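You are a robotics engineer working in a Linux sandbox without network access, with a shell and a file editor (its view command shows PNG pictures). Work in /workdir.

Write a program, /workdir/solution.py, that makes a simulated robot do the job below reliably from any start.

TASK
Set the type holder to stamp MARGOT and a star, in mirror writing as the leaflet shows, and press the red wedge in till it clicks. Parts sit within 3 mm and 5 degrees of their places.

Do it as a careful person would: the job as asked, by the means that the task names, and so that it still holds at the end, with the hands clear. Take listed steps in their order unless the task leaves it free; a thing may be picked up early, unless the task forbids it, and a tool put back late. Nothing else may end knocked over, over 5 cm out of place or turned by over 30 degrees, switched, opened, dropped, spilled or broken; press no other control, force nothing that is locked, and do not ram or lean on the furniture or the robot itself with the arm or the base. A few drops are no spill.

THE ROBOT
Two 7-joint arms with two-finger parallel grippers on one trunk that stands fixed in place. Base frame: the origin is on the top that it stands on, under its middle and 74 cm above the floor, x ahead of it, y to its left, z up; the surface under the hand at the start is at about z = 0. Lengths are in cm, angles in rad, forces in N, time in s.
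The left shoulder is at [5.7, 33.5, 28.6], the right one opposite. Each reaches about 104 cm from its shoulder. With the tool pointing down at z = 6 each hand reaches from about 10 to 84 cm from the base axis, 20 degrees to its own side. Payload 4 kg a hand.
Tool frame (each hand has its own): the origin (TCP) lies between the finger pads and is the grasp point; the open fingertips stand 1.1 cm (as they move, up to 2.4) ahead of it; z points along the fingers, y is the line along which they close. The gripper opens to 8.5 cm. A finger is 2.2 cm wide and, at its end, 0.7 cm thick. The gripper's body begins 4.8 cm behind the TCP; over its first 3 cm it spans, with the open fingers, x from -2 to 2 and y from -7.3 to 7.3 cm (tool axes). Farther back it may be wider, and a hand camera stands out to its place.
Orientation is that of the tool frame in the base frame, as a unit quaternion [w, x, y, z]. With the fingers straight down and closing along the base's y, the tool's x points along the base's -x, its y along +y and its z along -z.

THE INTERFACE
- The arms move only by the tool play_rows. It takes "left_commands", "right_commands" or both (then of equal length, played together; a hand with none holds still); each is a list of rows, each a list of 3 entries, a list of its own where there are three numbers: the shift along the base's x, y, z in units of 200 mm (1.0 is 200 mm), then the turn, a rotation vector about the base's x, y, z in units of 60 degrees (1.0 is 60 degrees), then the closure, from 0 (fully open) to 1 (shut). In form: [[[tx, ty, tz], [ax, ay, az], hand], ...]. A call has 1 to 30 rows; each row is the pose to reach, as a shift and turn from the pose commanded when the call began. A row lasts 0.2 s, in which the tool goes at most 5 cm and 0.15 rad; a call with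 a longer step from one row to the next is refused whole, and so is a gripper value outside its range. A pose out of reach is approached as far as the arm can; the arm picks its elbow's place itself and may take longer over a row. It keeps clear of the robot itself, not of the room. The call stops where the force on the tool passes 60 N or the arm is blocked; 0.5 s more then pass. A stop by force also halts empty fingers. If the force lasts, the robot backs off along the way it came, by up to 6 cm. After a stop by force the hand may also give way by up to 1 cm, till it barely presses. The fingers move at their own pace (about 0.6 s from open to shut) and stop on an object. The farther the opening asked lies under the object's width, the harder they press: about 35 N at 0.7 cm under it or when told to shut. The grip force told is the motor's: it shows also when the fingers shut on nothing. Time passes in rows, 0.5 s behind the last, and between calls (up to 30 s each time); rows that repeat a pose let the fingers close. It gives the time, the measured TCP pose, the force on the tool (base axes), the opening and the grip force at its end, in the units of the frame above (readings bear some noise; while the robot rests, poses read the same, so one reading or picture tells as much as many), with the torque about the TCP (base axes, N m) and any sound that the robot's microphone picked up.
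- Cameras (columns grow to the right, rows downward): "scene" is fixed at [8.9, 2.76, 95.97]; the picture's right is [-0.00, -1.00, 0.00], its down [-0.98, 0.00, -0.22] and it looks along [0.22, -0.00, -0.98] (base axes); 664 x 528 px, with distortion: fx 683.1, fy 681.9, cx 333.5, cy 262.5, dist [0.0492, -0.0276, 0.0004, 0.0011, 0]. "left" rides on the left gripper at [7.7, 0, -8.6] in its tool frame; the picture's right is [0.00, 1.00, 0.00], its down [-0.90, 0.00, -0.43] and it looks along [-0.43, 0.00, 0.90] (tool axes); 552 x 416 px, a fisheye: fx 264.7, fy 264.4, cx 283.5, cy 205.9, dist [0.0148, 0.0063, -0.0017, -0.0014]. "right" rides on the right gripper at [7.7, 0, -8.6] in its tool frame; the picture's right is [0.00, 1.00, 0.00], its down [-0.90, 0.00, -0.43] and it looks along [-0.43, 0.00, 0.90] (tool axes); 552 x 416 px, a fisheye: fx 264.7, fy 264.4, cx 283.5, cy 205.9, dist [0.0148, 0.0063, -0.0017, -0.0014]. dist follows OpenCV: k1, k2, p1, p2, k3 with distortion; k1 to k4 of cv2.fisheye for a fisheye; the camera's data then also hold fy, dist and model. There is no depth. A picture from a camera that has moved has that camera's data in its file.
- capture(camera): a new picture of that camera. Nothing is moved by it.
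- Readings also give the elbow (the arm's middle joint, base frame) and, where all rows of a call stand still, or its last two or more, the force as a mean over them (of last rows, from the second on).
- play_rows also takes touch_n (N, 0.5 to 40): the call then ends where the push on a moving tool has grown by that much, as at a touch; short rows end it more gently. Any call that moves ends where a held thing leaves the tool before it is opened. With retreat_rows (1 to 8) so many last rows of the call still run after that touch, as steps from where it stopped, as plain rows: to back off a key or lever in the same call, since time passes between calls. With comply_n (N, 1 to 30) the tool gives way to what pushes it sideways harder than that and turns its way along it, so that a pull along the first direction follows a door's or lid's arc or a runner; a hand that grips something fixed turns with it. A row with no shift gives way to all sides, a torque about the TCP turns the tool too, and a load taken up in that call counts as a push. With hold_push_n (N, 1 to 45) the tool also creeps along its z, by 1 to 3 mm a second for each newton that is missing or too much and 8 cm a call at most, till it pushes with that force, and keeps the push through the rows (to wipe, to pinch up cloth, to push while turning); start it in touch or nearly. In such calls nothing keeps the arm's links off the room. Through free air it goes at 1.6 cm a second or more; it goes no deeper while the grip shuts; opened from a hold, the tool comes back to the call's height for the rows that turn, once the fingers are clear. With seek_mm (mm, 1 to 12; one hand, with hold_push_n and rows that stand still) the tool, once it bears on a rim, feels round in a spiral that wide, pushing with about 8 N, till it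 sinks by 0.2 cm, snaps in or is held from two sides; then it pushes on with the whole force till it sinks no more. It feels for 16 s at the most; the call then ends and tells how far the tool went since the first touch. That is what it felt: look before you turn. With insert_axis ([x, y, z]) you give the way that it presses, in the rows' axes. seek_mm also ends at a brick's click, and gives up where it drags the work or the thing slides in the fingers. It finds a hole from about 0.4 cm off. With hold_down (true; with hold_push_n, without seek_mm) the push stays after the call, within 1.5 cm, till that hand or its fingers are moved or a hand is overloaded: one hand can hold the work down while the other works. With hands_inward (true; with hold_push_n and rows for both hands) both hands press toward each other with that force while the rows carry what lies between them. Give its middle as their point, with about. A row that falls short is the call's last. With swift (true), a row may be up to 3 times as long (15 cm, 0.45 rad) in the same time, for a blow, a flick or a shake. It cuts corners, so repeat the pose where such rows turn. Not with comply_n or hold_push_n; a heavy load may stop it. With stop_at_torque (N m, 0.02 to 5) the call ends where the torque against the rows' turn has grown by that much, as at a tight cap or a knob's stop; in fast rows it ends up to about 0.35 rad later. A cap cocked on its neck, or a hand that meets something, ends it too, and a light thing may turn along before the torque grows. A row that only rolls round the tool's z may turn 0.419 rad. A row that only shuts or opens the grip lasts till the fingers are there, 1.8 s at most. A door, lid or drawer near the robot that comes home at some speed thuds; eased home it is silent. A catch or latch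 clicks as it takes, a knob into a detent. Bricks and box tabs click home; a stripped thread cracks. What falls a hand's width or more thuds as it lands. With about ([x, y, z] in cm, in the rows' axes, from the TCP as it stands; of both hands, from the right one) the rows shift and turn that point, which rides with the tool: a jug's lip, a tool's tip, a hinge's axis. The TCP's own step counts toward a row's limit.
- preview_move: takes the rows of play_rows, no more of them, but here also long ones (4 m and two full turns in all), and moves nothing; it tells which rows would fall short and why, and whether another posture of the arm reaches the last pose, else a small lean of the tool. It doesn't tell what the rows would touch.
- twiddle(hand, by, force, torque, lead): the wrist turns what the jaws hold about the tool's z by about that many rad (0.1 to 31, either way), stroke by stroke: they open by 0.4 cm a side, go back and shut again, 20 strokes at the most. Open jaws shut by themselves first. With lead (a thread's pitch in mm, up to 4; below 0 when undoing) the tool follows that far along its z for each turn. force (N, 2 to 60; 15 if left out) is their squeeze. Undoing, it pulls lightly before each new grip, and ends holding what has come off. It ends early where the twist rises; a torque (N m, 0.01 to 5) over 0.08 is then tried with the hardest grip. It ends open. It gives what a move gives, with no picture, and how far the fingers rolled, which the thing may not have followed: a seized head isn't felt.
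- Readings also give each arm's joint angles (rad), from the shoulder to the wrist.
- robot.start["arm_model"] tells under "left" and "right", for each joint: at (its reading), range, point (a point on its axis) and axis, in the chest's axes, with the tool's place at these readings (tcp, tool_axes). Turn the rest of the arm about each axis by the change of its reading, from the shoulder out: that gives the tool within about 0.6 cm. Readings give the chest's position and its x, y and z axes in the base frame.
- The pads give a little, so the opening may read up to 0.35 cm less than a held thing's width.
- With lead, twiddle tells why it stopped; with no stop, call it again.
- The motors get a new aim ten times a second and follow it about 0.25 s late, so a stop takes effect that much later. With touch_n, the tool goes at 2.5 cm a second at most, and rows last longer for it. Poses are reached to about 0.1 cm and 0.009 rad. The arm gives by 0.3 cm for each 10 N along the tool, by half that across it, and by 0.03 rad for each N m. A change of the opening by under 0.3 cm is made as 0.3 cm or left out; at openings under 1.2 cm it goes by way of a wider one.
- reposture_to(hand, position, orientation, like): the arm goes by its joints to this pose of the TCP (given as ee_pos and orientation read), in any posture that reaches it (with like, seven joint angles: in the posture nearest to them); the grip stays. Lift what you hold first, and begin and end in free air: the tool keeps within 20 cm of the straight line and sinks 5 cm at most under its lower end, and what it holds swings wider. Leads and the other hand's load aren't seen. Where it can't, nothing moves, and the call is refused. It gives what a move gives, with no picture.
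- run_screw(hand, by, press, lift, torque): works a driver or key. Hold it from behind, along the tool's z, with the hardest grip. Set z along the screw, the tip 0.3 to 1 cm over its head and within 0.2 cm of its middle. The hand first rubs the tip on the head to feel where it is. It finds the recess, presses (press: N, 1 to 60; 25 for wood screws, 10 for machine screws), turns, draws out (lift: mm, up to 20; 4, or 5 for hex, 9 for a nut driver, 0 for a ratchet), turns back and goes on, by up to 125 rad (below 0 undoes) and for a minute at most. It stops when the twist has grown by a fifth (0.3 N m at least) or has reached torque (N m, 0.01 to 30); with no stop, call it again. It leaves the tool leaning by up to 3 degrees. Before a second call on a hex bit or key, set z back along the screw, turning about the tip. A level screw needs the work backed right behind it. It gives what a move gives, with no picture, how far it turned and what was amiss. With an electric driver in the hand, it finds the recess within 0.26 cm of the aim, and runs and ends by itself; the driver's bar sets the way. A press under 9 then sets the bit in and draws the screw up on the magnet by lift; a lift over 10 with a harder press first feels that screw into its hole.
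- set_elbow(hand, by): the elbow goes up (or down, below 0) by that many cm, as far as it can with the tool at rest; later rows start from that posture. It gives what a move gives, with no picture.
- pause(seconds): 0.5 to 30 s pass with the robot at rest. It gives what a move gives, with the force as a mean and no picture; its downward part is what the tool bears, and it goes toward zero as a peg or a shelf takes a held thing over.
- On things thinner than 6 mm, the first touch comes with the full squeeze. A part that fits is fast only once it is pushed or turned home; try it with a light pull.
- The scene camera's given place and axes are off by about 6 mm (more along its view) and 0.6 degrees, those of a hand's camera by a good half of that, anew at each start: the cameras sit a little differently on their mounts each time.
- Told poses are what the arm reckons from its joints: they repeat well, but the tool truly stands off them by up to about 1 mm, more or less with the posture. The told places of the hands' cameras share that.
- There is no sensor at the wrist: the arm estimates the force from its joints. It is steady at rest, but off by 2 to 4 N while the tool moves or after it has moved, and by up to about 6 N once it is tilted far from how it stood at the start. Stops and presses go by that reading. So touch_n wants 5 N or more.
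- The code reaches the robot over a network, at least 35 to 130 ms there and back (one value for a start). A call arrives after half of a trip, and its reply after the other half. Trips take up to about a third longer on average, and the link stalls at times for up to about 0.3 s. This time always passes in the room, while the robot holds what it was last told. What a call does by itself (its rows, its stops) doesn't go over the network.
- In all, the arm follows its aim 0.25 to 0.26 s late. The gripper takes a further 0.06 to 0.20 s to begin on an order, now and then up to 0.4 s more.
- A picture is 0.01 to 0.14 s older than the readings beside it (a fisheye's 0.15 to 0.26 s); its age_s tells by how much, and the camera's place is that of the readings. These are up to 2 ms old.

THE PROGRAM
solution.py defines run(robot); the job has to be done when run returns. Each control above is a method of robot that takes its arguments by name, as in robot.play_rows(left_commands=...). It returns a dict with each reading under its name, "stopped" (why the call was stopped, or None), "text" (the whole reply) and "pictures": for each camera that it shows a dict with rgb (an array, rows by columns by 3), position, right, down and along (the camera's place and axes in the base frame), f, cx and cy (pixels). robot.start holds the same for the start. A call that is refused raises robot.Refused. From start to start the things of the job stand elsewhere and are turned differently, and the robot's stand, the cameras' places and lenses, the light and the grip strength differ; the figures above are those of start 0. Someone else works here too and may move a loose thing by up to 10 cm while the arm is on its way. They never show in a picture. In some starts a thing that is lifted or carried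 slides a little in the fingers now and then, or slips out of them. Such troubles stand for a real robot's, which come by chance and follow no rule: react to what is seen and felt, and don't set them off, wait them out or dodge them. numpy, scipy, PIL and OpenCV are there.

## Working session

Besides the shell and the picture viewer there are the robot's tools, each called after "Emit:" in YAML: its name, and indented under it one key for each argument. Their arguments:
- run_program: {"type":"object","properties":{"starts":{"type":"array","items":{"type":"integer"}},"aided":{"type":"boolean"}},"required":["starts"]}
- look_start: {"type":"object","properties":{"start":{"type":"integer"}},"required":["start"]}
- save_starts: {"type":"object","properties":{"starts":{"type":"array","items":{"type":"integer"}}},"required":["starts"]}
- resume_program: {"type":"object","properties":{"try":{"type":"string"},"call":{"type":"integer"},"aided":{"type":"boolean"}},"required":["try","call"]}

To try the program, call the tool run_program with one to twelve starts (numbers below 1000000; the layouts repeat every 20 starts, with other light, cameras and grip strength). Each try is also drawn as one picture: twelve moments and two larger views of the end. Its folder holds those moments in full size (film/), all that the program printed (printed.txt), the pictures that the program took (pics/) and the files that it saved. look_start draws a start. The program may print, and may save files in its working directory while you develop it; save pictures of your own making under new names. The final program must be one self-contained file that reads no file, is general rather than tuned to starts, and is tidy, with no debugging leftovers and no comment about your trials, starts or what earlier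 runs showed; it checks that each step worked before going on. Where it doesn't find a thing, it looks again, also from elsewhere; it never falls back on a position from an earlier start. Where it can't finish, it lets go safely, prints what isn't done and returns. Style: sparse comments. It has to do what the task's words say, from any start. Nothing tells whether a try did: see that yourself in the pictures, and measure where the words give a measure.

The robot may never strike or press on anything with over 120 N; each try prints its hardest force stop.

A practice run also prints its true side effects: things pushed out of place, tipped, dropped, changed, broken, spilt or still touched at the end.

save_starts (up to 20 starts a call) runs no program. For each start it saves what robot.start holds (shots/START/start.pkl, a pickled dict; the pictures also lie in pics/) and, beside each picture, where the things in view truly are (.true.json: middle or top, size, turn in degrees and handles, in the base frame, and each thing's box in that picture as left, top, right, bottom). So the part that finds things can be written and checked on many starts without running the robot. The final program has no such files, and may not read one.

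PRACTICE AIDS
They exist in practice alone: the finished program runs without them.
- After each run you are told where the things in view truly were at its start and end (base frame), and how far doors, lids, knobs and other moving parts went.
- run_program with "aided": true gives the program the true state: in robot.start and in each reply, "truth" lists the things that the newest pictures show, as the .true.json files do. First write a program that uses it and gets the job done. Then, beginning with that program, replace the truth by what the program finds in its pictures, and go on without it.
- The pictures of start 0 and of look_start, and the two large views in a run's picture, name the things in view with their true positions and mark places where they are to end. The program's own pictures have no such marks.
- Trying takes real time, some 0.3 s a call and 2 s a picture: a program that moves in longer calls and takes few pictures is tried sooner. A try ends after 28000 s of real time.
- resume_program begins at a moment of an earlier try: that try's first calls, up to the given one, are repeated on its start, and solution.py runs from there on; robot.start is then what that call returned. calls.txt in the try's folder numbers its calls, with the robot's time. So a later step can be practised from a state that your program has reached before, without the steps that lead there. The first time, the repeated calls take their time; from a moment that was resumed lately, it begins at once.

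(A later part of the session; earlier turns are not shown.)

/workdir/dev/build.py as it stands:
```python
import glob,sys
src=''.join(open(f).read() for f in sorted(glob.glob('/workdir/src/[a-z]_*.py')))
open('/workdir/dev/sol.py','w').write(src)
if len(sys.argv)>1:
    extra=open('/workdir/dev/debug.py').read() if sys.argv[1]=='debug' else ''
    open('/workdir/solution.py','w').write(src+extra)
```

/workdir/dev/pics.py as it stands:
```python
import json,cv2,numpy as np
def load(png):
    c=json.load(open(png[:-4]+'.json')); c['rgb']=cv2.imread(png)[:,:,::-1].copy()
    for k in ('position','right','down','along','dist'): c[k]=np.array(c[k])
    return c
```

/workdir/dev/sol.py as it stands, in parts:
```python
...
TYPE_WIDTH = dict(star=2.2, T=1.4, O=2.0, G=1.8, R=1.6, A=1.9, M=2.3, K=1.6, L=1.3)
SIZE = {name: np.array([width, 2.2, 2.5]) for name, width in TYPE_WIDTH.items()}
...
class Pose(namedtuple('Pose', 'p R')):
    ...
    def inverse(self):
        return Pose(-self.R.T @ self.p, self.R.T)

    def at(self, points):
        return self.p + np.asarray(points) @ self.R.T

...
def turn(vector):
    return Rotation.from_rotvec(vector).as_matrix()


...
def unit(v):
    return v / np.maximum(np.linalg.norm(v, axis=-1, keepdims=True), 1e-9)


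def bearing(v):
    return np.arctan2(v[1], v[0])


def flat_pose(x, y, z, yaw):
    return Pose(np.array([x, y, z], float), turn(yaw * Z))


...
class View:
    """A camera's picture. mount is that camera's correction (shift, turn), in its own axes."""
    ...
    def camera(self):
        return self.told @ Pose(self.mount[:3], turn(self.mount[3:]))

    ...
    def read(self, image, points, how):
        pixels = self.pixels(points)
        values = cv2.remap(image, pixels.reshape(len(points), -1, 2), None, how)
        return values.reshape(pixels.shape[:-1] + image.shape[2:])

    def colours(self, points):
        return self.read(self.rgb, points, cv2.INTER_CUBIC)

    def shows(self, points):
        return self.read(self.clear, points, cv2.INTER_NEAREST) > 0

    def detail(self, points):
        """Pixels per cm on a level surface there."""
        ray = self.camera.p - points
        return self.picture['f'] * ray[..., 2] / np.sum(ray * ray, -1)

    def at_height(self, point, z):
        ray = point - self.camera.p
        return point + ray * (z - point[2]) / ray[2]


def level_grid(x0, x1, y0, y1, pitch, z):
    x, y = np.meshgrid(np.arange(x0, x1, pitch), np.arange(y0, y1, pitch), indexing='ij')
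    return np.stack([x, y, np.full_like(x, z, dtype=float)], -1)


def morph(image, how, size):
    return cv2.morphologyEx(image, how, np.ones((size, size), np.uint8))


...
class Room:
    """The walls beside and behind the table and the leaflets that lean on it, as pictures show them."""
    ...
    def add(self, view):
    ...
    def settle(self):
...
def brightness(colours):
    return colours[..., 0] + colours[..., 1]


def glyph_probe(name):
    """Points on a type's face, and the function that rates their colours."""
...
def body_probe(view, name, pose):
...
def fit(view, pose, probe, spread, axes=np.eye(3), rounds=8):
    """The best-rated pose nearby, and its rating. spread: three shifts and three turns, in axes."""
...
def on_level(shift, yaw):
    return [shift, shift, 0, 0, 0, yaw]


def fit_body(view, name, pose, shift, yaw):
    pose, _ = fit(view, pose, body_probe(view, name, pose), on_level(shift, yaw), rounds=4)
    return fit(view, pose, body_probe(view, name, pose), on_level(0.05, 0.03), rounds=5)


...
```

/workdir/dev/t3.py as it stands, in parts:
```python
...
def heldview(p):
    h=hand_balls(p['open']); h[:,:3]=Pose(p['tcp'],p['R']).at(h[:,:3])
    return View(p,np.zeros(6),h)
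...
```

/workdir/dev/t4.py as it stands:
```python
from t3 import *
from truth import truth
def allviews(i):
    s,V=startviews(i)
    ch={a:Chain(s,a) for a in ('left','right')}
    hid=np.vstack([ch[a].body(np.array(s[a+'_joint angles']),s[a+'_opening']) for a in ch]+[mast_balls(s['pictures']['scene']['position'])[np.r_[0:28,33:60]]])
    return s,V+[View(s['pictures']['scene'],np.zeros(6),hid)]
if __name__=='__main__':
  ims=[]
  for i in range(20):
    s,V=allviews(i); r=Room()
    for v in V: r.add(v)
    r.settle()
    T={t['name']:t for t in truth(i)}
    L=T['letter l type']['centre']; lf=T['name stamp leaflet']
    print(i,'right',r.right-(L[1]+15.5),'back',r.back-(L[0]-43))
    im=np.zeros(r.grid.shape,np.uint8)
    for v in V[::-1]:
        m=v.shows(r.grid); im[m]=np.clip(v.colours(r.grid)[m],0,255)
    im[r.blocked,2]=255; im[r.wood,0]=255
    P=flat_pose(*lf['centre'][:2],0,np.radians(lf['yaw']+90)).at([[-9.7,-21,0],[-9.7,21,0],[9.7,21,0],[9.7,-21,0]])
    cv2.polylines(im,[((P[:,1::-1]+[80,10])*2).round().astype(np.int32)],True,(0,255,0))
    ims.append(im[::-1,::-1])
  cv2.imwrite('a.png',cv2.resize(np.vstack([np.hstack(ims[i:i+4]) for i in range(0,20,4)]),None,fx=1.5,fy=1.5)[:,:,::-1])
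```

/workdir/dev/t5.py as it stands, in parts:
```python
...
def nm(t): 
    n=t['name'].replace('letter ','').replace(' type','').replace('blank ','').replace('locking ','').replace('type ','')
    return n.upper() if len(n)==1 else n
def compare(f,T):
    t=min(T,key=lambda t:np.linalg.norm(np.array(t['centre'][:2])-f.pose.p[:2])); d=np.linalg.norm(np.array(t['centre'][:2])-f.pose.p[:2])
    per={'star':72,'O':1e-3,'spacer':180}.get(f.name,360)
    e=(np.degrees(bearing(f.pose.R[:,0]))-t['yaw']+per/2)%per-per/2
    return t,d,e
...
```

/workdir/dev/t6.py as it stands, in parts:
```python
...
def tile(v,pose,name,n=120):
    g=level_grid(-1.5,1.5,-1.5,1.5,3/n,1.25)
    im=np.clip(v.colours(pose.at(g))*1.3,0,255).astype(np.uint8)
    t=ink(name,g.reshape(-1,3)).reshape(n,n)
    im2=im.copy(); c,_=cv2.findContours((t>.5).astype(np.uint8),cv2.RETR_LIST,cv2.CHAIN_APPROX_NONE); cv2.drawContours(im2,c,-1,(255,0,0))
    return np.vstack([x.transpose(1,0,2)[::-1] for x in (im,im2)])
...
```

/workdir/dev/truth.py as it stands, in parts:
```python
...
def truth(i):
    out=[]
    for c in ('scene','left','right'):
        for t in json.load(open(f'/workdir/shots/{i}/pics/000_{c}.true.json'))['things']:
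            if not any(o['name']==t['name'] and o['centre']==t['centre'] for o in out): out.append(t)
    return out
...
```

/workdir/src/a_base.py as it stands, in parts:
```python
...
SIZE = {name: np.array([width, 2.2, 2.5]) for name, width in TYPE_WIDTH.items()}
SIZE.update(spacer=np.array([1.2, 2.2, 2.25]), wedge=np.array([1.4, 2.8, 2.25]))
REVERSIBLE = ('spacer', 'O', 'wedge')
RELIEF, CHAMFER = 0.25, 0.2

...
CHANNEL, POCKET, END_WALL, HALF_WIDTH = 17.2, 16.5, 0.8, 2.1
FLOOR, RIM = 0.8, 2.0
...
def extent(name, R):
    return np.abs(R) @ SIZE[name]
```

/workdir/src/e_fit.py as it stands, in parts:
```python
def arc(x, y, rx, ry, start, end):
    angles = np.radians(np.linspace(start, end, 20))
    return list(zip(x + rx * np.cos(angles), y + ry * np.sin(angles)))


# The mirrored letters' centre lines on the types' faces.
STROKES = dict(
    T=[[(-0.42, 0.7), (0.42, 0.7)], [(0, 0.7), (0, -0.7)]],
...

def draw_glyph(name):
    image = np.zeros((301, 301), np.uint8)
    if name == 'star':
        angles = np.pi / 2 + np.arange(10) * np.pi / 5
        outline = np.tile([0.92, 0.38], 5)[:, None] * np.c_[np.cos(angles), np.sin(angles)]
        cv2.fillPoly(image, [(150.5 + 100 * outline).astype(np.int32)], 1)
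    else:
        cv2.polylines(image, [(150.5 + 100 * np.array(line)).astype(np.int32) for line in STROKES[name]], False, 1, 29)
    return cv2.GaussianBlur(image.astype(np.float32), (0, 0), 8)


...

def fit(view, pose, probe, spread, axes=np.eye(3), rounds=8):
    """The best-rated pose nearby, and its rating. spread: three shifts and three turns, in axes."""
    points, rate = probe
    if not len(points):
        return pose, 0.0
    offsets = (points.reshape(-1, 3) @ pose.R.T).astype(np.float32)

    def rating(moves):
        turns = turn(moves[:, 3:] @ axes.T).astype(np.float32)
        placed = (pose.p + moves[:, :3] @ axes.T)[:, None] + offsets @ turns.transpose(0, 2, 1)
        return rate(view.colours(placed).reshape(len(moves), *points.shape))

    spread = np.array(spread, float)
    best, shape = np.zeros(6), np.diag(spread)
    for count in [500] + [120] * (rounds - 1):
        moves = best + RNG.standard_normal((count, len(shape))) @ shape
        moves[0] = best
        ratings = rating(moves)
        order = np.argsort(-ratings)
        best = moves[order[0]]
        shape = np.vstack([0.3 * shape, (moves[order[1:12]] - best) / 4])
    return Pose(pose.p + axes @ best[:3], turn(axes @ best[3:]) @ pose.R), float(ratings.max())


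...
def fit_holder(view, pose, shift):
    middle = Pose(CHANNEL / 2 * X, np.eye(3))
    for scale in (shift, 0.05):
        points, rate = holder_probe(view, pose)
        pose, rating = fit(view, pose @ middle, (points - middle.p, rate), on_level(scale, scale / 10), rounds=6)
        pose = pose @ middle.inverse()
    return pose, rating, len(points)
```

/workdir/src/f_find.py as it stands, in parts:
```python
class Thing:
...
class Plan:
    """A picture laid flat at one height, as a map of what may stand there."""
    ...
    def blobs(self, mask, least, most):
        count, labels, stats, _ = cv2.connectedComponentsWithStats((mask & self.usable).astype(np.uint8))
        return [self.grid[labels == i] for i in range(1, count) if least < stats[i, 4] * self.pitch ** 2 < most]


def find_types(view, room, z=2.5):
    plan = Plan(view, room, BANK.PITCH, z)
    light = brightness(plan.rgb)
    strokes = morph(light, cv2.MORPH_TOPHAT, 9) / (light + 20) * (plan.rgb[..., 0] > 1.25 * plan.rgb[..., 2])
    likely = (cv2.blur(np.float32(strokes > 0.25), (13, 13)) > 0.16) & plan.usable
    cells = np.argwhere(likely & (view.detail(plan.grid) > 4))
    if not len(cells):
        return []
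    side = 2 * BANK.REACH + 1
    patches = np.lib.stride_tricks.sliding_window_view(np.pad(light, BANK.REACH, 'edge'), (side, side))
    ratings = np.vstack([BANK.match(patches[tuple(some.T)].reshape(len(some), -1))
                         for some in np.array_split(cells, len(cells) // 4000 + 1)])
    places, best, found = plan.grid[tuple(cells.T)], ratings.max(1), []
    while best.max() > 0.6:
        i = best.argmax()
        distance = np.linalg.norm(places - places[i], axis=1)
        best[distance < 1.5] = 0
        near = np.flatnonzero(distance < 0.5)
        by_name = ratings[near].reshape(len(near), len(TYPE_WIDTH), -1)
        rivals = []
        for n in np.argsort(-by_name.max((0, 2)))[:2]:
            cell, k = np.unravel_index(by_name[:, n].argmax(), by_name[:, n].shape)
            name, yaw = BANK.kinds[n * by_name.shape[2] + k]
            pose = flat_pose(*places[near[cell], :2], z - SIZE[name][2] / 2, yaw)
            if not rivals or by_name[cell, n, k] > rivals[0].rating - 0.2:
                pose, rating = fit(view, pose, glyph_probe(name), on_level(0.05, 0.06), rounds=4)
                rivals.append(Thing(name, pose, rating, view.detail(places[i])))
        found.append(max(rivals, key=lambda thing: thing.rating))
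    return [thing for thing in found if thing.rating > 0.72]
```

View /workdir/dev/a.png

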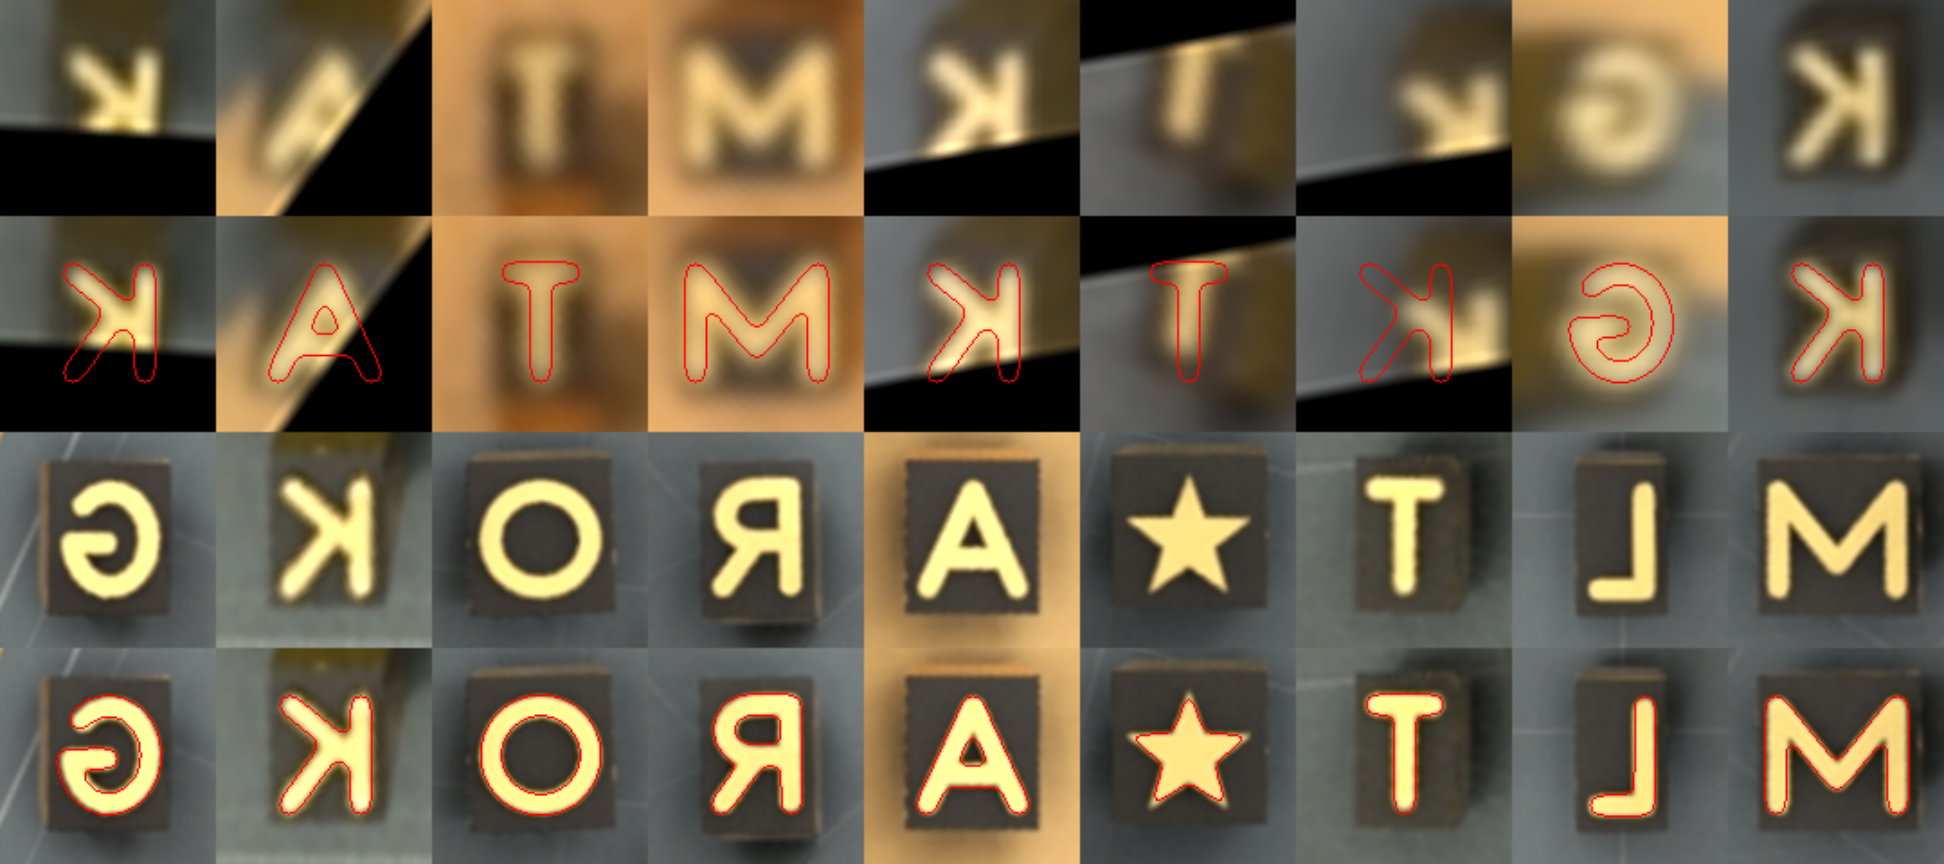

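```bash
cd /workdir/dev; cat > t7.py <<'EOF'
from t6 import *
import sol
from pics import load; import glob
P=pickle.load(open('../runs/009_start2/pics.pkl','rb'))
views=[(heldview(p),p['truth']) for p in P if p['open']>3]+[(View(load(f),np.zeros(6),[]),truth(0)) for f in glob.glob('../runs/004_start0/pics/0[0-9][1-9]_right.png')+glob.glob('../runs/004_start0/pics/0[1-9]0_right.png')]
def items(names,dmin):
  for v,T in views:
    for t in T:
        n=nm(t)
        if n in names and t['centre'][2]<1.5:
            p=flat_pose(*t['centre'][:2],SIZE[n][2]/2,np.radians(t['yaw']))
            if v.shows(p.at(np.array(list(product([-1.3,1.3],repeat=3))))[None]).all() and v.detail(p.p+1.25*Z)>dmin: yield v,n,p,t
if __name__=='__main__':
  L=[]
  for v,n,p,t in items(TYPE_WIDTH,12):
    pose,r=fit(v,p,glyph_probe(n),on_level(.3,.03 if n!='O' else 0)); L.append((v,n,pose,p))
  print(len(L))
  for rel in (0,0.05,.1,.15,.2,.25,.3,.35):
    sol.RELIEF=rel; sc=[]
    for v,n,pose,p in L:
        pts,rate=body_probe(v,n,pose); sc.append(rate(v.colours(pose.at(pts)[None]))[0])
    print(rel,np.mean(sc))
  sol.RELIEF=.1
  for v,n,pose,p in L:
    b,r=fit_body(v,n,pose,.05,.03); d=pose.inverse()@b
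    print(n,round(v.detail(p.p),1),round(r,2),d.p.round(3)[:2],round(np.degrees(bearing(d.R[:,0])),1),'truth yaw err',round(np.degrees(bearing((p.inverse()@pose).R[:,0])),1),round(np.degrees(bearing((p.inverse()@b).R[:,0])),1))
  for name in ('spacer','wedge'):
    I=list(items([name],11)); print(name,len(I)); base=SIZE[name].copy()
    for ax in range(3):
      out=[]
      for d in (-.15,-.1,-.05,0,.05,.1,.15):
        SIZE[name]=base+d*np.eye(3)[ax]; sc=[]
        for v,n,p,t in I:
            if name=='wedge': p=Pose(np.r_[p.p[:2],SIZE[name][0]/2],p.R@turn(-np.pi/2*Y))
            else: p=Pose(np.r_[p.p[:2],SIZE[name][2]/2],p.R)
            sc.append(fit_body(v,name,p,.25,.03)[1])
        out.append(np.mean(sc))
      print(ax,np.round(out,2))
    SIZE[name]=base
EOF
python3 t7.py
```

```text
28
0 2.831521430151292
0.05 2.9777331565722043
0.1 3.0697493112531875
0.15 3.0827285112885074
0.2 3.039955574009871
0.25 2.9816578042276705
0.3 2.9318357890108198
0.35 2.9031419841334727
O 13.5 3.3 [-0.001 -0.016] 0.6 truth yaw err -0.0 0.6
R 13.1 3.78 [0.008 0.068] 0.7 truth yaw err -1.7 -1.1
star 13.2 3.03 [0.001 0.076] -1.0 truth yaw err 0.3 -0.7
T 15.8 2.89 [-0.075  0.055] 6.2 truth yaw err 1.4 7.5
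R 13.1 3.73 [-0.009  0.037] 0.2 truth yaw err -0.9 -0.7
M 14.7 3.67 [-0.001  0.005] 0.2 truth yaw err 0.1 0.3
star 16.0 2.58 [0.    0.093] 0.1 truth yaw err 0.6 0.7
T 12.9 3.16 [0.011 0.045] 0.6 truth yaw err 0.7 1.3
O 11.8 2.95 [ 0.147 -0.062] 0.9 truth yaw err -0.0 0.9
R 12.1 3.87 [0.008 0.055] 2.1 truth yaw err -1.9 0.2
O 13.2 3.22 [ 0.012 -0.002] 0.0 truth yaw err -0.0 0.0
G 13.2 3.72 [ 0.056 -0.008] -2.3 truth yaw err 3.0 0.6
R 13.0 3.56 [-0.033  0.058] 2.6 truth yaw err -2.5 0.1
A 13.1 5.23 [0.005 0.012] 0.5 truth yaw err -0.0 0.5
M 13.3 3.67 [-0.035  0.011] -0.0 truth yaw err -0.3 -0.3
L 12.7 3.07 [ 0.023 -0.059] -1.7 truth yaw err 0.1 -1.7
L 13.2 3.17 [ 0.018 -0.038] -0.5 truth yaw err 0.2 -0.4
M 23.5 3.08 [ 0.164 -0.014] 0.6 truth yaw err -0.3 0.3
R 15.1 3.54 [-0.135 -0.185] 0.1 truth yaw err -0.9 -0.8
star 12.3 3.33 [-0.013  0.084] -1.1 truth yaw err -0.1 -1.2
G 23.8 2.97 [ 0.055 -0.017] -1.6 truth yaw err 0.4 -1.2
star 23.7 2.36 [-0.019  0.075] -0.3 truth yaw err -0.1 -0.4
L 23.8 3.08 [ 0.018 -0.057] 0.0 truth yaw err -0.5 -0.5
M 17.1 4.15 [0.014 0.011] 0.7 truth yaw err -0.5 0.2
G 14.4 3.71 [0.035 0.011] -2.0 truth yaw err 1.3 -0.7
A 23.6 4.82 [ 0.001 -0.019] 0.1 truth yaw err -0.0 0.1
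R 23.7 3.04 [-0.019  0.019] 1.0 truth yaw err -0.7 0.3
O 23.9 2.86 [-0.192 -0.007] -2.2 truth yaw err -0.0 -2.2
spacer 7
0 [6.49 6.85 7.32 7.44 7.16 6.55 6.12]
1 [6.5  6.74 7.2  7.44 7.33 6.82 6.4 ]
2 [7.31 7.42 7.47 7.44 7.34 7.18 7.  ]
wedge 9
0 [5.21 5.27 5.31 5.24 5.15 5.02 4.89]
1 [5.08 5.22 5.28 5.24 5.1  4.9  4.73]
2 [5.14 5.17 5.25 5.24 5.07 4.82 4.68]
```

```bash
cd /workdir/dev; cat > t8.py <<'EOF'
from t7 import *
from scipy.optimize import least_squares
from scipy.special import erf
L={}
for v,n,p,t in items(TYPE_WIDTH,13):
    pose,r=fit(v,p,glyph_probe(n),on_level(.3,.03 if n!='O' else 0))
    q=v.detail(p.p)*unit(v.camera.p-p.p)[2]**4
    if q>L.get(n,(0,))[0]: L[n]=(q,v,Pose(pose.p,p.R))
def dist(lines,P):
    d=np.full(len(P),9.)
    for l in lines:
        l=np.array(l)
        for a,b in zip(l[:-1],l[1:]):
            s=np.clip((P-a)@(b-a)/((b-a)@(b-a)+1e-9),0,1); d=np.minimum(d,np.linalg.norm(P-a-s[:,None]*(b-a),axis=1))
    return d
M=dict(
T=(lambda x:[[(x[0],x[1]),(x[2],x[1])],[(x[3],x[1]),(x[3],x[4])]],[-.42,.7,.42,0,-.7]),
O=(lambda x:[arc(*x,0,360)],[0,0,.7,.7]),
G=(lambda x:[arc(*x[:4],x[4]*100,x[5]*100)+[(x[6],x[7]),(x[8],x[7])]],[0,0,.59,.69,1.35,-1.6,-.55,-.05,0]),
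R=(lambda x:[[(x[0],x[1]),(x[0],x[2])]+arc(x[3],(x[2]+x[4])/2,x[5],(x[2]-x[4])/2,90,270)+[(x[0],x[4])],[(x[6],x[4]),(x[7],x[1])]],[.48,-.7,.7,-.1,0,.36,.02,-.5]),
A=(lambda x:[[(x[0],x[1]),(x[2],x[3]),(x[4],x[1])],[(x[2]-.4,x[5]),(x[2]+.4,x[5])]],[-.65,-.7,0,.7,.65,-.3]),
M=(lambda x:[[(x[0],x[1]),(x[0],x[2]),(x[3],x[4]),(x[5],x[2]),(x[5],x[1])]],[-.85,-.7,.7,0,-.35,.85]),
L=(lambda x:[[(x[0],x[1]),(x[0],x[2]),(x[3],x[2])]],[.33,.7,-.7,-.3]))
for n,(f,x0) in M.items():
    q,v,pose=L[n]; h=SIZE[n]/2
    g=level_grid(.05-h[0],h[0]-.04,-1.04,1.05,.03,1.25).reshape(-1,3); I=brightness(v.colours(pose.at(g)[None]))[0]
    def res(x):
        t=.5+.5*erf((x[-2]-dist(f(x[:-2]),g[:,:2]))/x[-1]); A=np.c_[t,t*0+1]
        return A@np.linalg.lstsq(A,I,rcond=None)[0]-I
    r=least_squares(res,x0+[.15,.06]); print(n,round(q),r.x.round(3),np.sqrt(np.mean(r.fun**2)).round(1))
    pts=np.vstack([np.array(l) for l in f(r.x[:-2])]); print('   bbox centre',((pts.max(0)+pts.min(0))/2).round(3),'half',((pts.max(0)-pts.min(0))/2).round(3))
EOF
python3 t8.py
```

```text
T 15 [-0.4    0.695  0.364 -0.003 -0.612  0.145  0.053] 13.0
   bbox centre [-0.018  0.041] half [0.382 0.653]
O 22 [-0.001 -0.001  0.697  0.673  0.147  0.044] 8.5
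   bbox centre [ 0.004 -0.001] half [0.693 0.67 ]
G 22 [ 2.200e-02 -1.000e-03  5.370e-01  6.600e-01  1.342e+00 -1.597e+00
 -5.100e-01 -5.600e-02 -4.200e-02  1.470e-01  4.300e-02] 12.1
   bbox centre [0.023 0.002] half [0.533 0.657]
R 22 [ 0.458 -0.639  0.697  0.004 -0.03   0.437 -0.016 -0.473  0.148  0.043] 12.0
   bbox centre [-0.008  0.029] half [0.466 0.668]
A 22 [-0.618 -0.659  0.006  0.669  0.615 -0.265  0.147  0.043] 13.1
   bbox centre [-0.002  0.005] half [0.616 0.664]
M 22 [-0.813 -0.669  0.657  0.004 -0.339  0.82   0.146  0.041] 12.7
   bbox centre [ 0.003 -0.006] half [0.817 0.663]
L 22 [ 0.319  0.623 -0.701 -0.306  0.146  0.043] 9.3
   bbox centre [ 0.007 -0.039] half [0.313 0.662]
```

```bash
cd /workdir/src && python3 - <<'EOF'
s=open('a_base.py').read()
s=s.replace("RELIEF, CHAMFER = 0.25, 0.2","RELIEF, CHAMFER = 0.13, 0.2").replace("spacer=np.array([1.2, 2.2, 2.25]), wedge=np.array([1.4, 2.8, 2.25])","spacer=np.array([1.2, 2.2, 2.2]), wedge=np.array([1.4, 2.8, 2.2])")
open('a_base.py','w').write(s)
s=open('e_fit.py').read()
old=s[s.index("STROKES = dict("):s.index("def draw_glyph")]
s=s.replace(old,"""TALL = 0.665
STROKES = dict(
    T=[[(-0.385, TALL), (0.385, TALL)], [(0, TALL), (0, -TALL)]],
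    O=[arc(0, 0, 0.695, TALL, 0, 360)],
    G=[arc(0, 0, 0.535, TALL, 134, -160) + [(-0.53, -0.06), (-0.06, -0.06)]],
    R=[[(0.47, -TALL), (0.47, TALL)] + arc(0.01, 0.303, 0.44, 0.362, 90, 270) + [(0.47, -0.06)],
       [(-0.01, -0.06), (-0.47, -TALL)]],
    A=[[(-0.615, -TALL), (0, TALL), (0.615, -TALL)], [(-0.4, -0.27), (0.4, -0.27)]],
    M=[[(-0.815, -TALL), (-0.815, TALL), (0, -0.335), (0.815, TALL), (0.815, -TALL)]],
    K=[[(0.47, -TALL), (0.47, TALL)], [(0.47, -0.1), (-0.47, TALL)], [(0.12, 0.15), (-0.47, -TALL)]],
    L=[[(0.315, TALL), (0.315, -TALL), (-0.315, -TALL)]])


""")
s=s.replace("""        outline = np.tile([0.92, 0.38], 5)[:, None] * np.c_[np.cos(angles), np.sin(angles)]
""","""        outline = np.tile([0.92, 0.38], 5)[:, None] * np.c_[np.cos(angles), np.sin(angles)] + STAR_MIDDLE[:2]
""")
s=s.replace("TALL = 0.665\n","TALL, STAR_MIDDLE = 0.665, np.array([0, -0.088, 0])\n")
s=s.replace("(0, 0), 8)","(0, 0), 7)")
open('e_fit.py','w').write(s)

s=open('f_find.py').read()
s=s.replace("""    likely = (cv2.blur(np.float32(strokes > 0.25), (13, 13)) > 0.16) & plan.usable
    cells = np.argwhere(likely & (view.detail(plan.grid) > 4))
""","""    whole = morph(plan.usable.astype(np.uint8), cv2.MORPH_ERODE, 17) > 0
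    cells = np.argwhere((cv2.blur(np.float32(strokes > 0.2), (13, 13)) > 0.14) & whole & (view.detail(plan.grid) > 4))
""")
s=s.replace("best.max() > 0.6:","best.max() > 0.7:").replace("thing.rating > 0.72]","thing.rating > 0.84]")
s+='''

def lying(name, x, y, yaw, foot=0.0):
    """A part on its broad face, its foot toward yaw."""
    return Pose(np.array([x, y, foot + SIZE[name][0] / 2]), turn(yaw * Z) @ turn(-np.pi / 2 * Y))


def resting_poses(name, x, y, yaw):
    """The three ways in which a block can rest."""
    turns = [turn(yaw * Z) @ R for R in (np.eye(3), turn(-np.pi / 2 * Y), turn(np.pi / 2 * X))]
    return [Pose(np.array([x, y, extent(name, R)[2] / 2]), R) for R in turns]


def top_colour(view, name, pose):
    top = pose.p + extent(name, pose.R)[2] / 2 * Z
    return view.colours(top + level_grid(-0.3, 0.4, -0.3, 0.4, 0.15, 0)).mean((0, 1))


def fit_block(view, name, blob):
    """The resting pose whose edges suit the picture best, at a patch of the part's colour."""
    centre = blob.mean(0)
    guesses = []
    for yaw in np.radians(np.arange(0, 180, 15)):
        for pose in resting_poses(name, 0, 0, yaw):
            pose = Pose(view.at_height(centre, 1.4 * pose.p[2]) * [1, 1, 0] + pose.p, pose.R)
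            pose, rating = fit(view, pose, body_probe(view, name, pose), on_level(0.3, 0.08), rounds=1, first=150)
            guesses.append((rating, pose))
    guesses.sort(key=lambda guess: -guess[0])
    pose, rating = max((fit_body(view, name, pose, 0.1, 0.08) for _, pose in guesses[:4]), key=lambda f: f[1])
    return Thing(name, pose, rating, view.detail(pose.p))


def find_blocks(view, room):
    plan = Plan(view, room, 0.2, 1.6)
    red, green, blue = np.moveaxis(plan.rgb, -1, 0)
    table = np.median(blue[plan.usable])
    white = (blue > 1.5 * table) & (blue > 0.7 * red)
    scarlet = (red > 2.1 * green) & (red > 40) & (blue > 0.55 * green)
    found = []
    for name, mask, least, most in (('spacer', white, 1.3, 11), ('wedge', scarlet, 3, 16)):
        for blob in plan.blobs(mask & (view.detail(plan.grid) > 3.5), least, most):
            corners = blob.mean(0) + 1.5 * np.array([[X, -X, Y, -Y]])
            if np.ptp(blob, axis=0).max() < 5.5 and view.shows(corners).all():
                found.append(fit_block(view, name, blob))
    return found


def find_holder(view, room):
    plan = Plan(view, room, 0.4, RIM)
    red, green, blue = np.moveaxis(plan.rgb, -1, 0)
    metal = np.float32(np.clip(blue / np.median(blue[plan.usable]) - 1.1, 0, 0.5) * 2 * plan.usable)
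    brown = np.float32((red > 1.42 * green) & (red < 2.4 * green) & plan.usable)
    around = level_grid(-20, 20.1, -20, 20.1, 0.4, 0)
    guesses = []
    for yaw in np.radians(np.arange(0, 360, 5)):
        u, v = np.moveaxis((around @ turn(yaw * Z))[..., :2], -1, 0)
        beyond = np.maximum(np.abs(u) - CHANNEL / 2 - END_WALL, np.abs(v) - HALF_WIDTH)
        rim, skirt = (beyond > -0.9) & (beyond < 0), (beyond > 0.5) & (beyond < 1.8)
        handle = (u > -19.4) & (u < -12) & (np.abs(v) < 0.8)
        score = sum(cv2.filter2D(image, -1, np.float32(kernel), borderType=cv2.BORDER_CONSTANT) for image, kernel in
                    ((metal, rim / rim.sum() - skirt / skirt.sum()), (brown, 0.5 * handle / handle.sum())))
        x, y, _ = plan.grid.reshape(-1, 3)[score.argmax()]
        guesses.append((score.max(), flat_pose(x, y, 0, yaw) @ Pose(-CHANNEL / 2 * X, np.eye(3))))
    score, pose = max(guesses, key=lambda guess: guess[0])
    pose, rating, edges = fit_holder(view, pose, 0.2)
    return Thing('holder', pose, rating, view.detail(pose.at(CHANNEL / 2 * X))), score, edges
'''
open('f_find.py','w').write(s)
s=open('e_fit.py').read()
s=s.replace("axes=np.eye(3), rounds=8):","axes=np.eye(3), rounds=8, first=500):").replace("for count in [500] +","for count in [first] +")
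open('e_fit.py','w').write(s)
EOF
cd ../dev; python3 build.py; python3 t5.py | grep -E "\[\[|miss"; cat > t9.py <<'EOF'
from t5 import *
for i in range(20):
    s,V=allviews(i); r=Room()
    for v in V: r.add(v)
    r.settle(); T=truth(i)
    for v in V[:2]:
        t0=time.time(); F=find_blocks(v,r); dt=time.time()-t0
        out=''
        for f in F:
            t,d,e=compare(f,T)
            up=np.argmax(np.abs(f.pose.R[2]))
            e=(np.degrees(bearing(f.pose.R[:,1]))-90-t['yaw']+90)%180-90
            ok=nm(t)==f.name and d<1.2 and abs(e)<10 and up==(2 if f.name=='spacer' else 0)
            c=top_colour(v,f.name,f.pose).round()
            out+=f"{f.name}:{f.rating:.1f}/{f.detail:.0f} " if ok else f"[[{f.name} as {nm(t)} {f.rating:.1f}/{f.detail:.0f} d{d:.1f} e{e:.0f} up{up} {f.pose.p.round()} {c}]] "
        for t in T:
            if nm(t) in ('spacer','wedge') and not any(np.linalg.norm(f.pose.p-t['centre'])<1.5 for f in F):
                P=np.array([t['centre']])
                if v.shows(P[None])[0,0] and v.detail(P[0])>4: out+=f"<miss {nm(t)} {v.detail(P[0]):.1f}> "
        t0=time.time(); h,sc,ne=find_holder(v,r); dt2=time.time()-t0
        t=[t for t in T if nm(t)=='holder'][0]; d=flat_pose(*t['centre'][:2],0,np.radians(t['yaw'])).inverse()@h.pose
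        print(i,f'{dt:.1f}s',out,f'| H {dt2:.1f}s sc{sc:.2f} r{h.rating:.1f} n{ne}',(d.p[:2]+[3.35,0]).round(1),round(np.degrees(bearing(d.R[:,0])),1))
EOF
python3 t9.py
```

```text
2 0.2s M:0.97/6 G:0.98/5 R:0.95/5 O:0.97/5 <miss K 6.0> 
2 0.2s star:0.96/7 L:0.94/7 T:0.95/6 O:0.92/5 R:0.89/5 <miss A 5.5> 
3 0.2s L:0.85/5 M:0.85/5 <miss T 5.8> 
4 0.1s <miss M 6.8> <miss L 4.8> 
5 0.2s star:0.96/7 L:0.94/8 <miss R 4.0> 
6 0.1s <miss A 5.5> 
7 0.2s star:0.99/8 L:0.97/7 <miss A 7.2> 
8 0.4s M:0.94/8 O:0.89/5 G:0.87/6 R:0.92/7 <miss L 4.1> 
9 0.3s A:0.97/7 M:0.97/8 G:0.95/7 O:0.94/5 L:0.88/4 <miss T 5.8> <miss K 6.4> 
10 0.3s A:0.95/6 [[R as R 0.91/4 d1.2 e-1]] L:0.88/4 
11 0.2s O:0.98/7 A:0.98/7 L:0.98/7 <miss star 5.8> 
12 0.3s star:0.95/7 K:0.95/7 M:0.95/8 O:0.88/5 G:0.87/7 <miss T 6.7> 
15 0.3s L:0.91/7 A:0.92/7 O:0.92/6 T:0.88/5 <miss G 4.5> 
0 0.4s spacer:9.9/6 spacer:9.5/5  | H 0.5s sc1.13 r6.8 n30 [0.  0.5] 0.4
0 0.8s spacer:6.5/5 spacer:6.9/4 [[spacer as name stamp leaflet 4.1/4 d5.1 e15 up2 [64.  4.  1.] [125. 120. 107.]]] wedge:4.8/6  | H 0.5s sc1.16 r7.7 n30 [ 0.1 -0.1] 0.0
1 0.2s spacer:8.8/6  | H 0.5s sc1.11 r7.5 n30 [0.4 0.6] -0.4
1 0.4s spacer:7.6/6 spacer:6.8/4  | H 0.4s sc1.14 r8.6 n30 [0.3 0. ] 0.1
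2 0.5s [[spacer as spacer 9.8/6 d0.7 e-1 up1 [36. 32.  1.] [212. 206. 178.]]] wedge:5.6/4  | H 0.6s sc1.11 r6.8 n30 [-0.6 -0.3] 0.5
2 0.5s [[spacer as spacer 8.6/6 d0.4 e-2 up1 [ 25. -29.   1.] [206. 199. 174.]]] wedge:5.4/6  | H 0.5s sc1.18 r7.5 n30 [ 0.1 -0.4] 0.4
3 0.1s  | H 0.5s sc0.57 r2.1 n30 [-20.1 -22.3] 9.6
3 0.2s [[spacer as holder 6.4/4 d2.7 e8 up0 [ 30. -10.   1.] [165. 156. 143.]]]  | H 0.4s sc0.92 r8.1 n17 [-0.3  0.1] 0.1
4 0.0s <miss spacer 6.5>  | H 0.5s sc0.32 r3.1 n30 [-14.6 -16.5] -5.2
4 0.0s  | H 0.4s sc0.76 r9.0 n12 [0.3 0.3] -0.8
5 0.8s [[spacer as M 7.1/4 d15.8 e-79 up0 [31. 37.  1.] [142. 124.  97.]]] [[spacer as spacer 8.0/6 d0.6 e-2 up1 [39. -7.  1.] [184. 174. 161.]]] [[spacer as M 7.1/4 d28.8 e-83 up1 [47. 44.  1.] [ 98. 100.  92.]]] wedge:4.8/5  | H 0.5s sc0.52 r3.2 n30 [ 2.2 18.2] -178.3
5 0.4s [[spacer as spacer 6.3/6 d0.3 e-1 up1 [39. -7.  1.] [200. 199. 188.]]] wedge:4.7/7  | H 0.5s sc0.96 r8.5 n26 [ 0.  -0.3] 0.4
6 0.0s  | H 0.5s sc0.50 r2.6 n30 [ 21.1 -20.2] 86.1
6 0.0s  | H 0.4s sc0.62 r2.3 n28 [22.5 -1.8] 80.8
7 0.2s spacer:9.3/7  | H 0.5s sc1.25 r5.7 n30 [-0.1  0.4] 0.2
7 0.4s spacer:8.8/7 wedge:4.1/7  | H 0.5s sc1.19 r8.3 n30 [-0.1 -0. ] 0.2
8 0.2s [[spacer as brown leather ring 7.0/4 d7.6 e-8 up0 [25. 43.  1.] [178. 166. 128.]]]  | H 0.4s sc0.93 r6.9 n18 [ 0.5 -0. ] 0.6
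8 0.2s [[spacer as spacer 6.7/6 d1.0 e-2 up1 [ 23. -36.   1.] [165. 158. 140.]]]  | H 0.4s sc1.23 r7.9 n30 [0.7 0.5] 0.7
9 0.4s spacer:8.9/7 wedge:5.3/8  | H 0.5s sc0.54 r3.5 n30 [16.5 33.2] 75.7
9 0.4s [[spacer as spacer 6.9/5 d0.3 e-7 up1 [41. -6.  1.] [193. 188. 178.]]] [[spacer as holder 5.0/6 d13.9 e5 up1 [ 58. -30.   1.] [130. 126. 117.]]]  | H 0.5s sc1.00 r6.1 n30 [-0.2 -0.3] 0.2
10 0.4s [[spacer as spacer 9.3/6 d0.9 e-3 up1 [46.  2.  1.] [185. 173. 150.]]] spacer:7.4/6  | H 0.4s sc0.73 r7.5 n8 [-0.  -1.1] 0.3
10 0.0s  | H 0.4s sc0.71 r6.6 n30 [17.  -0.2] -179.6
11 0.3s [[spacer as spacer 11.5/6 d0.4 e1 up1 [31. 25.  1.] [212. 205. 184.]]] wedge:5.0/5  | H 0.4s sc0.99 r7.3 n18 [-0.2 -0.2] -0.5
11 0.3s wedge:5.9/5  | H 0.4s sc0.60 r10.9 n5 [0.1 0. ] -0.5
12 0.6s spacer:7.2/5 wedge:4.3/5  | H 0.5s sc0.99 r5.4 n17 [0.2 0.5] 0.0
12 0.7s spacer:9.9/7 [[spacer as spacer 7.4/5 d0.3 e-3 up1 [48.  1.  1.] [184. 172. 152.]]] wedge:4.6/6  | H 0.4s sc1.02 r8.6 n16 [0.4 0.1] -0.5
13 0.4s [[spacer as cream leather ring 6.0/5 d0.2 e26 up0 [35. 43.  1.] [100.  93.  68.]]] spacer:8.9/5 <miss spacer 6.1>  | H 0.5s sc1.18 r6.6 n30 [-0.   0.1] 0.1
13 0.2s [[spacer as spacer 8.2/6 d0.4 e1 up1 [41. -3.  1.] [219. 221. 202.]]]  | H 0.4s sc1.05 r10.5 n28 [0.2 0.6] 0.2
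14 0.2s [[spacer as T 4.7/4 d31.6 e59 up1 [64. 41.  1.] [50. 53. 48.]]] <miss wedge 5.0>  | H 0.5s sc1.09 r6.5 n30 [ 0.2 -0.3] 0.4
14 0.0s  | H 0.4s sc0.33 r1.3 n30 [ 0.6 15. ] 168.5
15 0.4s spacer:6.1/4 spacer:5.3/6  | H 0.5s sc1.24 r4.7 n30 [0.2 0.2] 0.0
15 0.5s [[spacer as spacer 9.2/7 d0.1 e-0 up1 [ 35. -17.   1.] [209. 202. 181.]]] wedge:4.9/7  | H 0.5s sc1.21 r7.3 n30 [ 0.3 -0.1] 0.6
16 0.7s [[spacer as spacer 7.8/5 d0.2 e-1 up1 [25. -2.  1.] [212. 203. 185.]]] spacer:8.0/6 wedge:5.1/5  | H 0.5s sc1.10 r6.3 n30 [-0.1 -0.2] -0.1
16 0.6s [[spacer as spacer 8.1/5 d0.7 e2 up1 [25. -2.  1.] [234. 235. 224.]]] [[spacer as spacer 8.3/4 d0.7 e2 up1 [26.  9.  1.] [234. 234. 222.]]] wedge:5.5/5  | H 0.4s sc1.05 r9.0 n30 [-0.1 -0.6] -0.0
17 0.8s [[spacer as spacer 6.8/6 d0.4 e2 up1 [32. 27.  1.] [209. 202. 189.]]] [[spacer as cream leather ring 6.0/5 d0.5 e-46 up2 [36. 38.  1.] [192. 173. 137.]]] [[spacer as name stamp leaflet 4.0/3 d7.9 e73 up2 [63. -7.  1.] [96. 72. 49.]]] wedge:5.0/4  | H 0.4s sc1.06 r5.6 n30 [ 0.4 -0.4] -0.3
17 0.0s  | H 0.4s sc1.41 r7.0 n30 [ 0.1 -0.1] 0.1
18 0.3s wedge:4.8/6  | H 0.3s sc0.68 r6.9 n9 [0.3 0.2] -0.7
18 0.5s [[spacer as spacer 6.4/4 d0.3 e-4 up1 [19.  4.  1.] [189. 180. 159.]]] [[spacer as name stamp leaflet 4.3/4 d12.5 e5 up0 [ 64. -11.   1.] [139. 130. 111.]]] wedge:4.6/5  | H 0.3s sc1.33 r7.6 n30 [-0.2  0.2] -0.3
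19 0.3s [[spacer as spacer 9.4/6 d0.6 e-0 up1 [35. -4.  1.] [233. 221. 194.]]] spacer:9.2/6  | H 0.4s sc0.53 r3.4 n30 [38.4 11.9] 89.5
19 0.4s spacer:7.0/4 spacer:6.9/4 wedge:5.4/6  | H 0.3s sc0.98 r9.3 n30 [-0.2  0. ] -0.5
```

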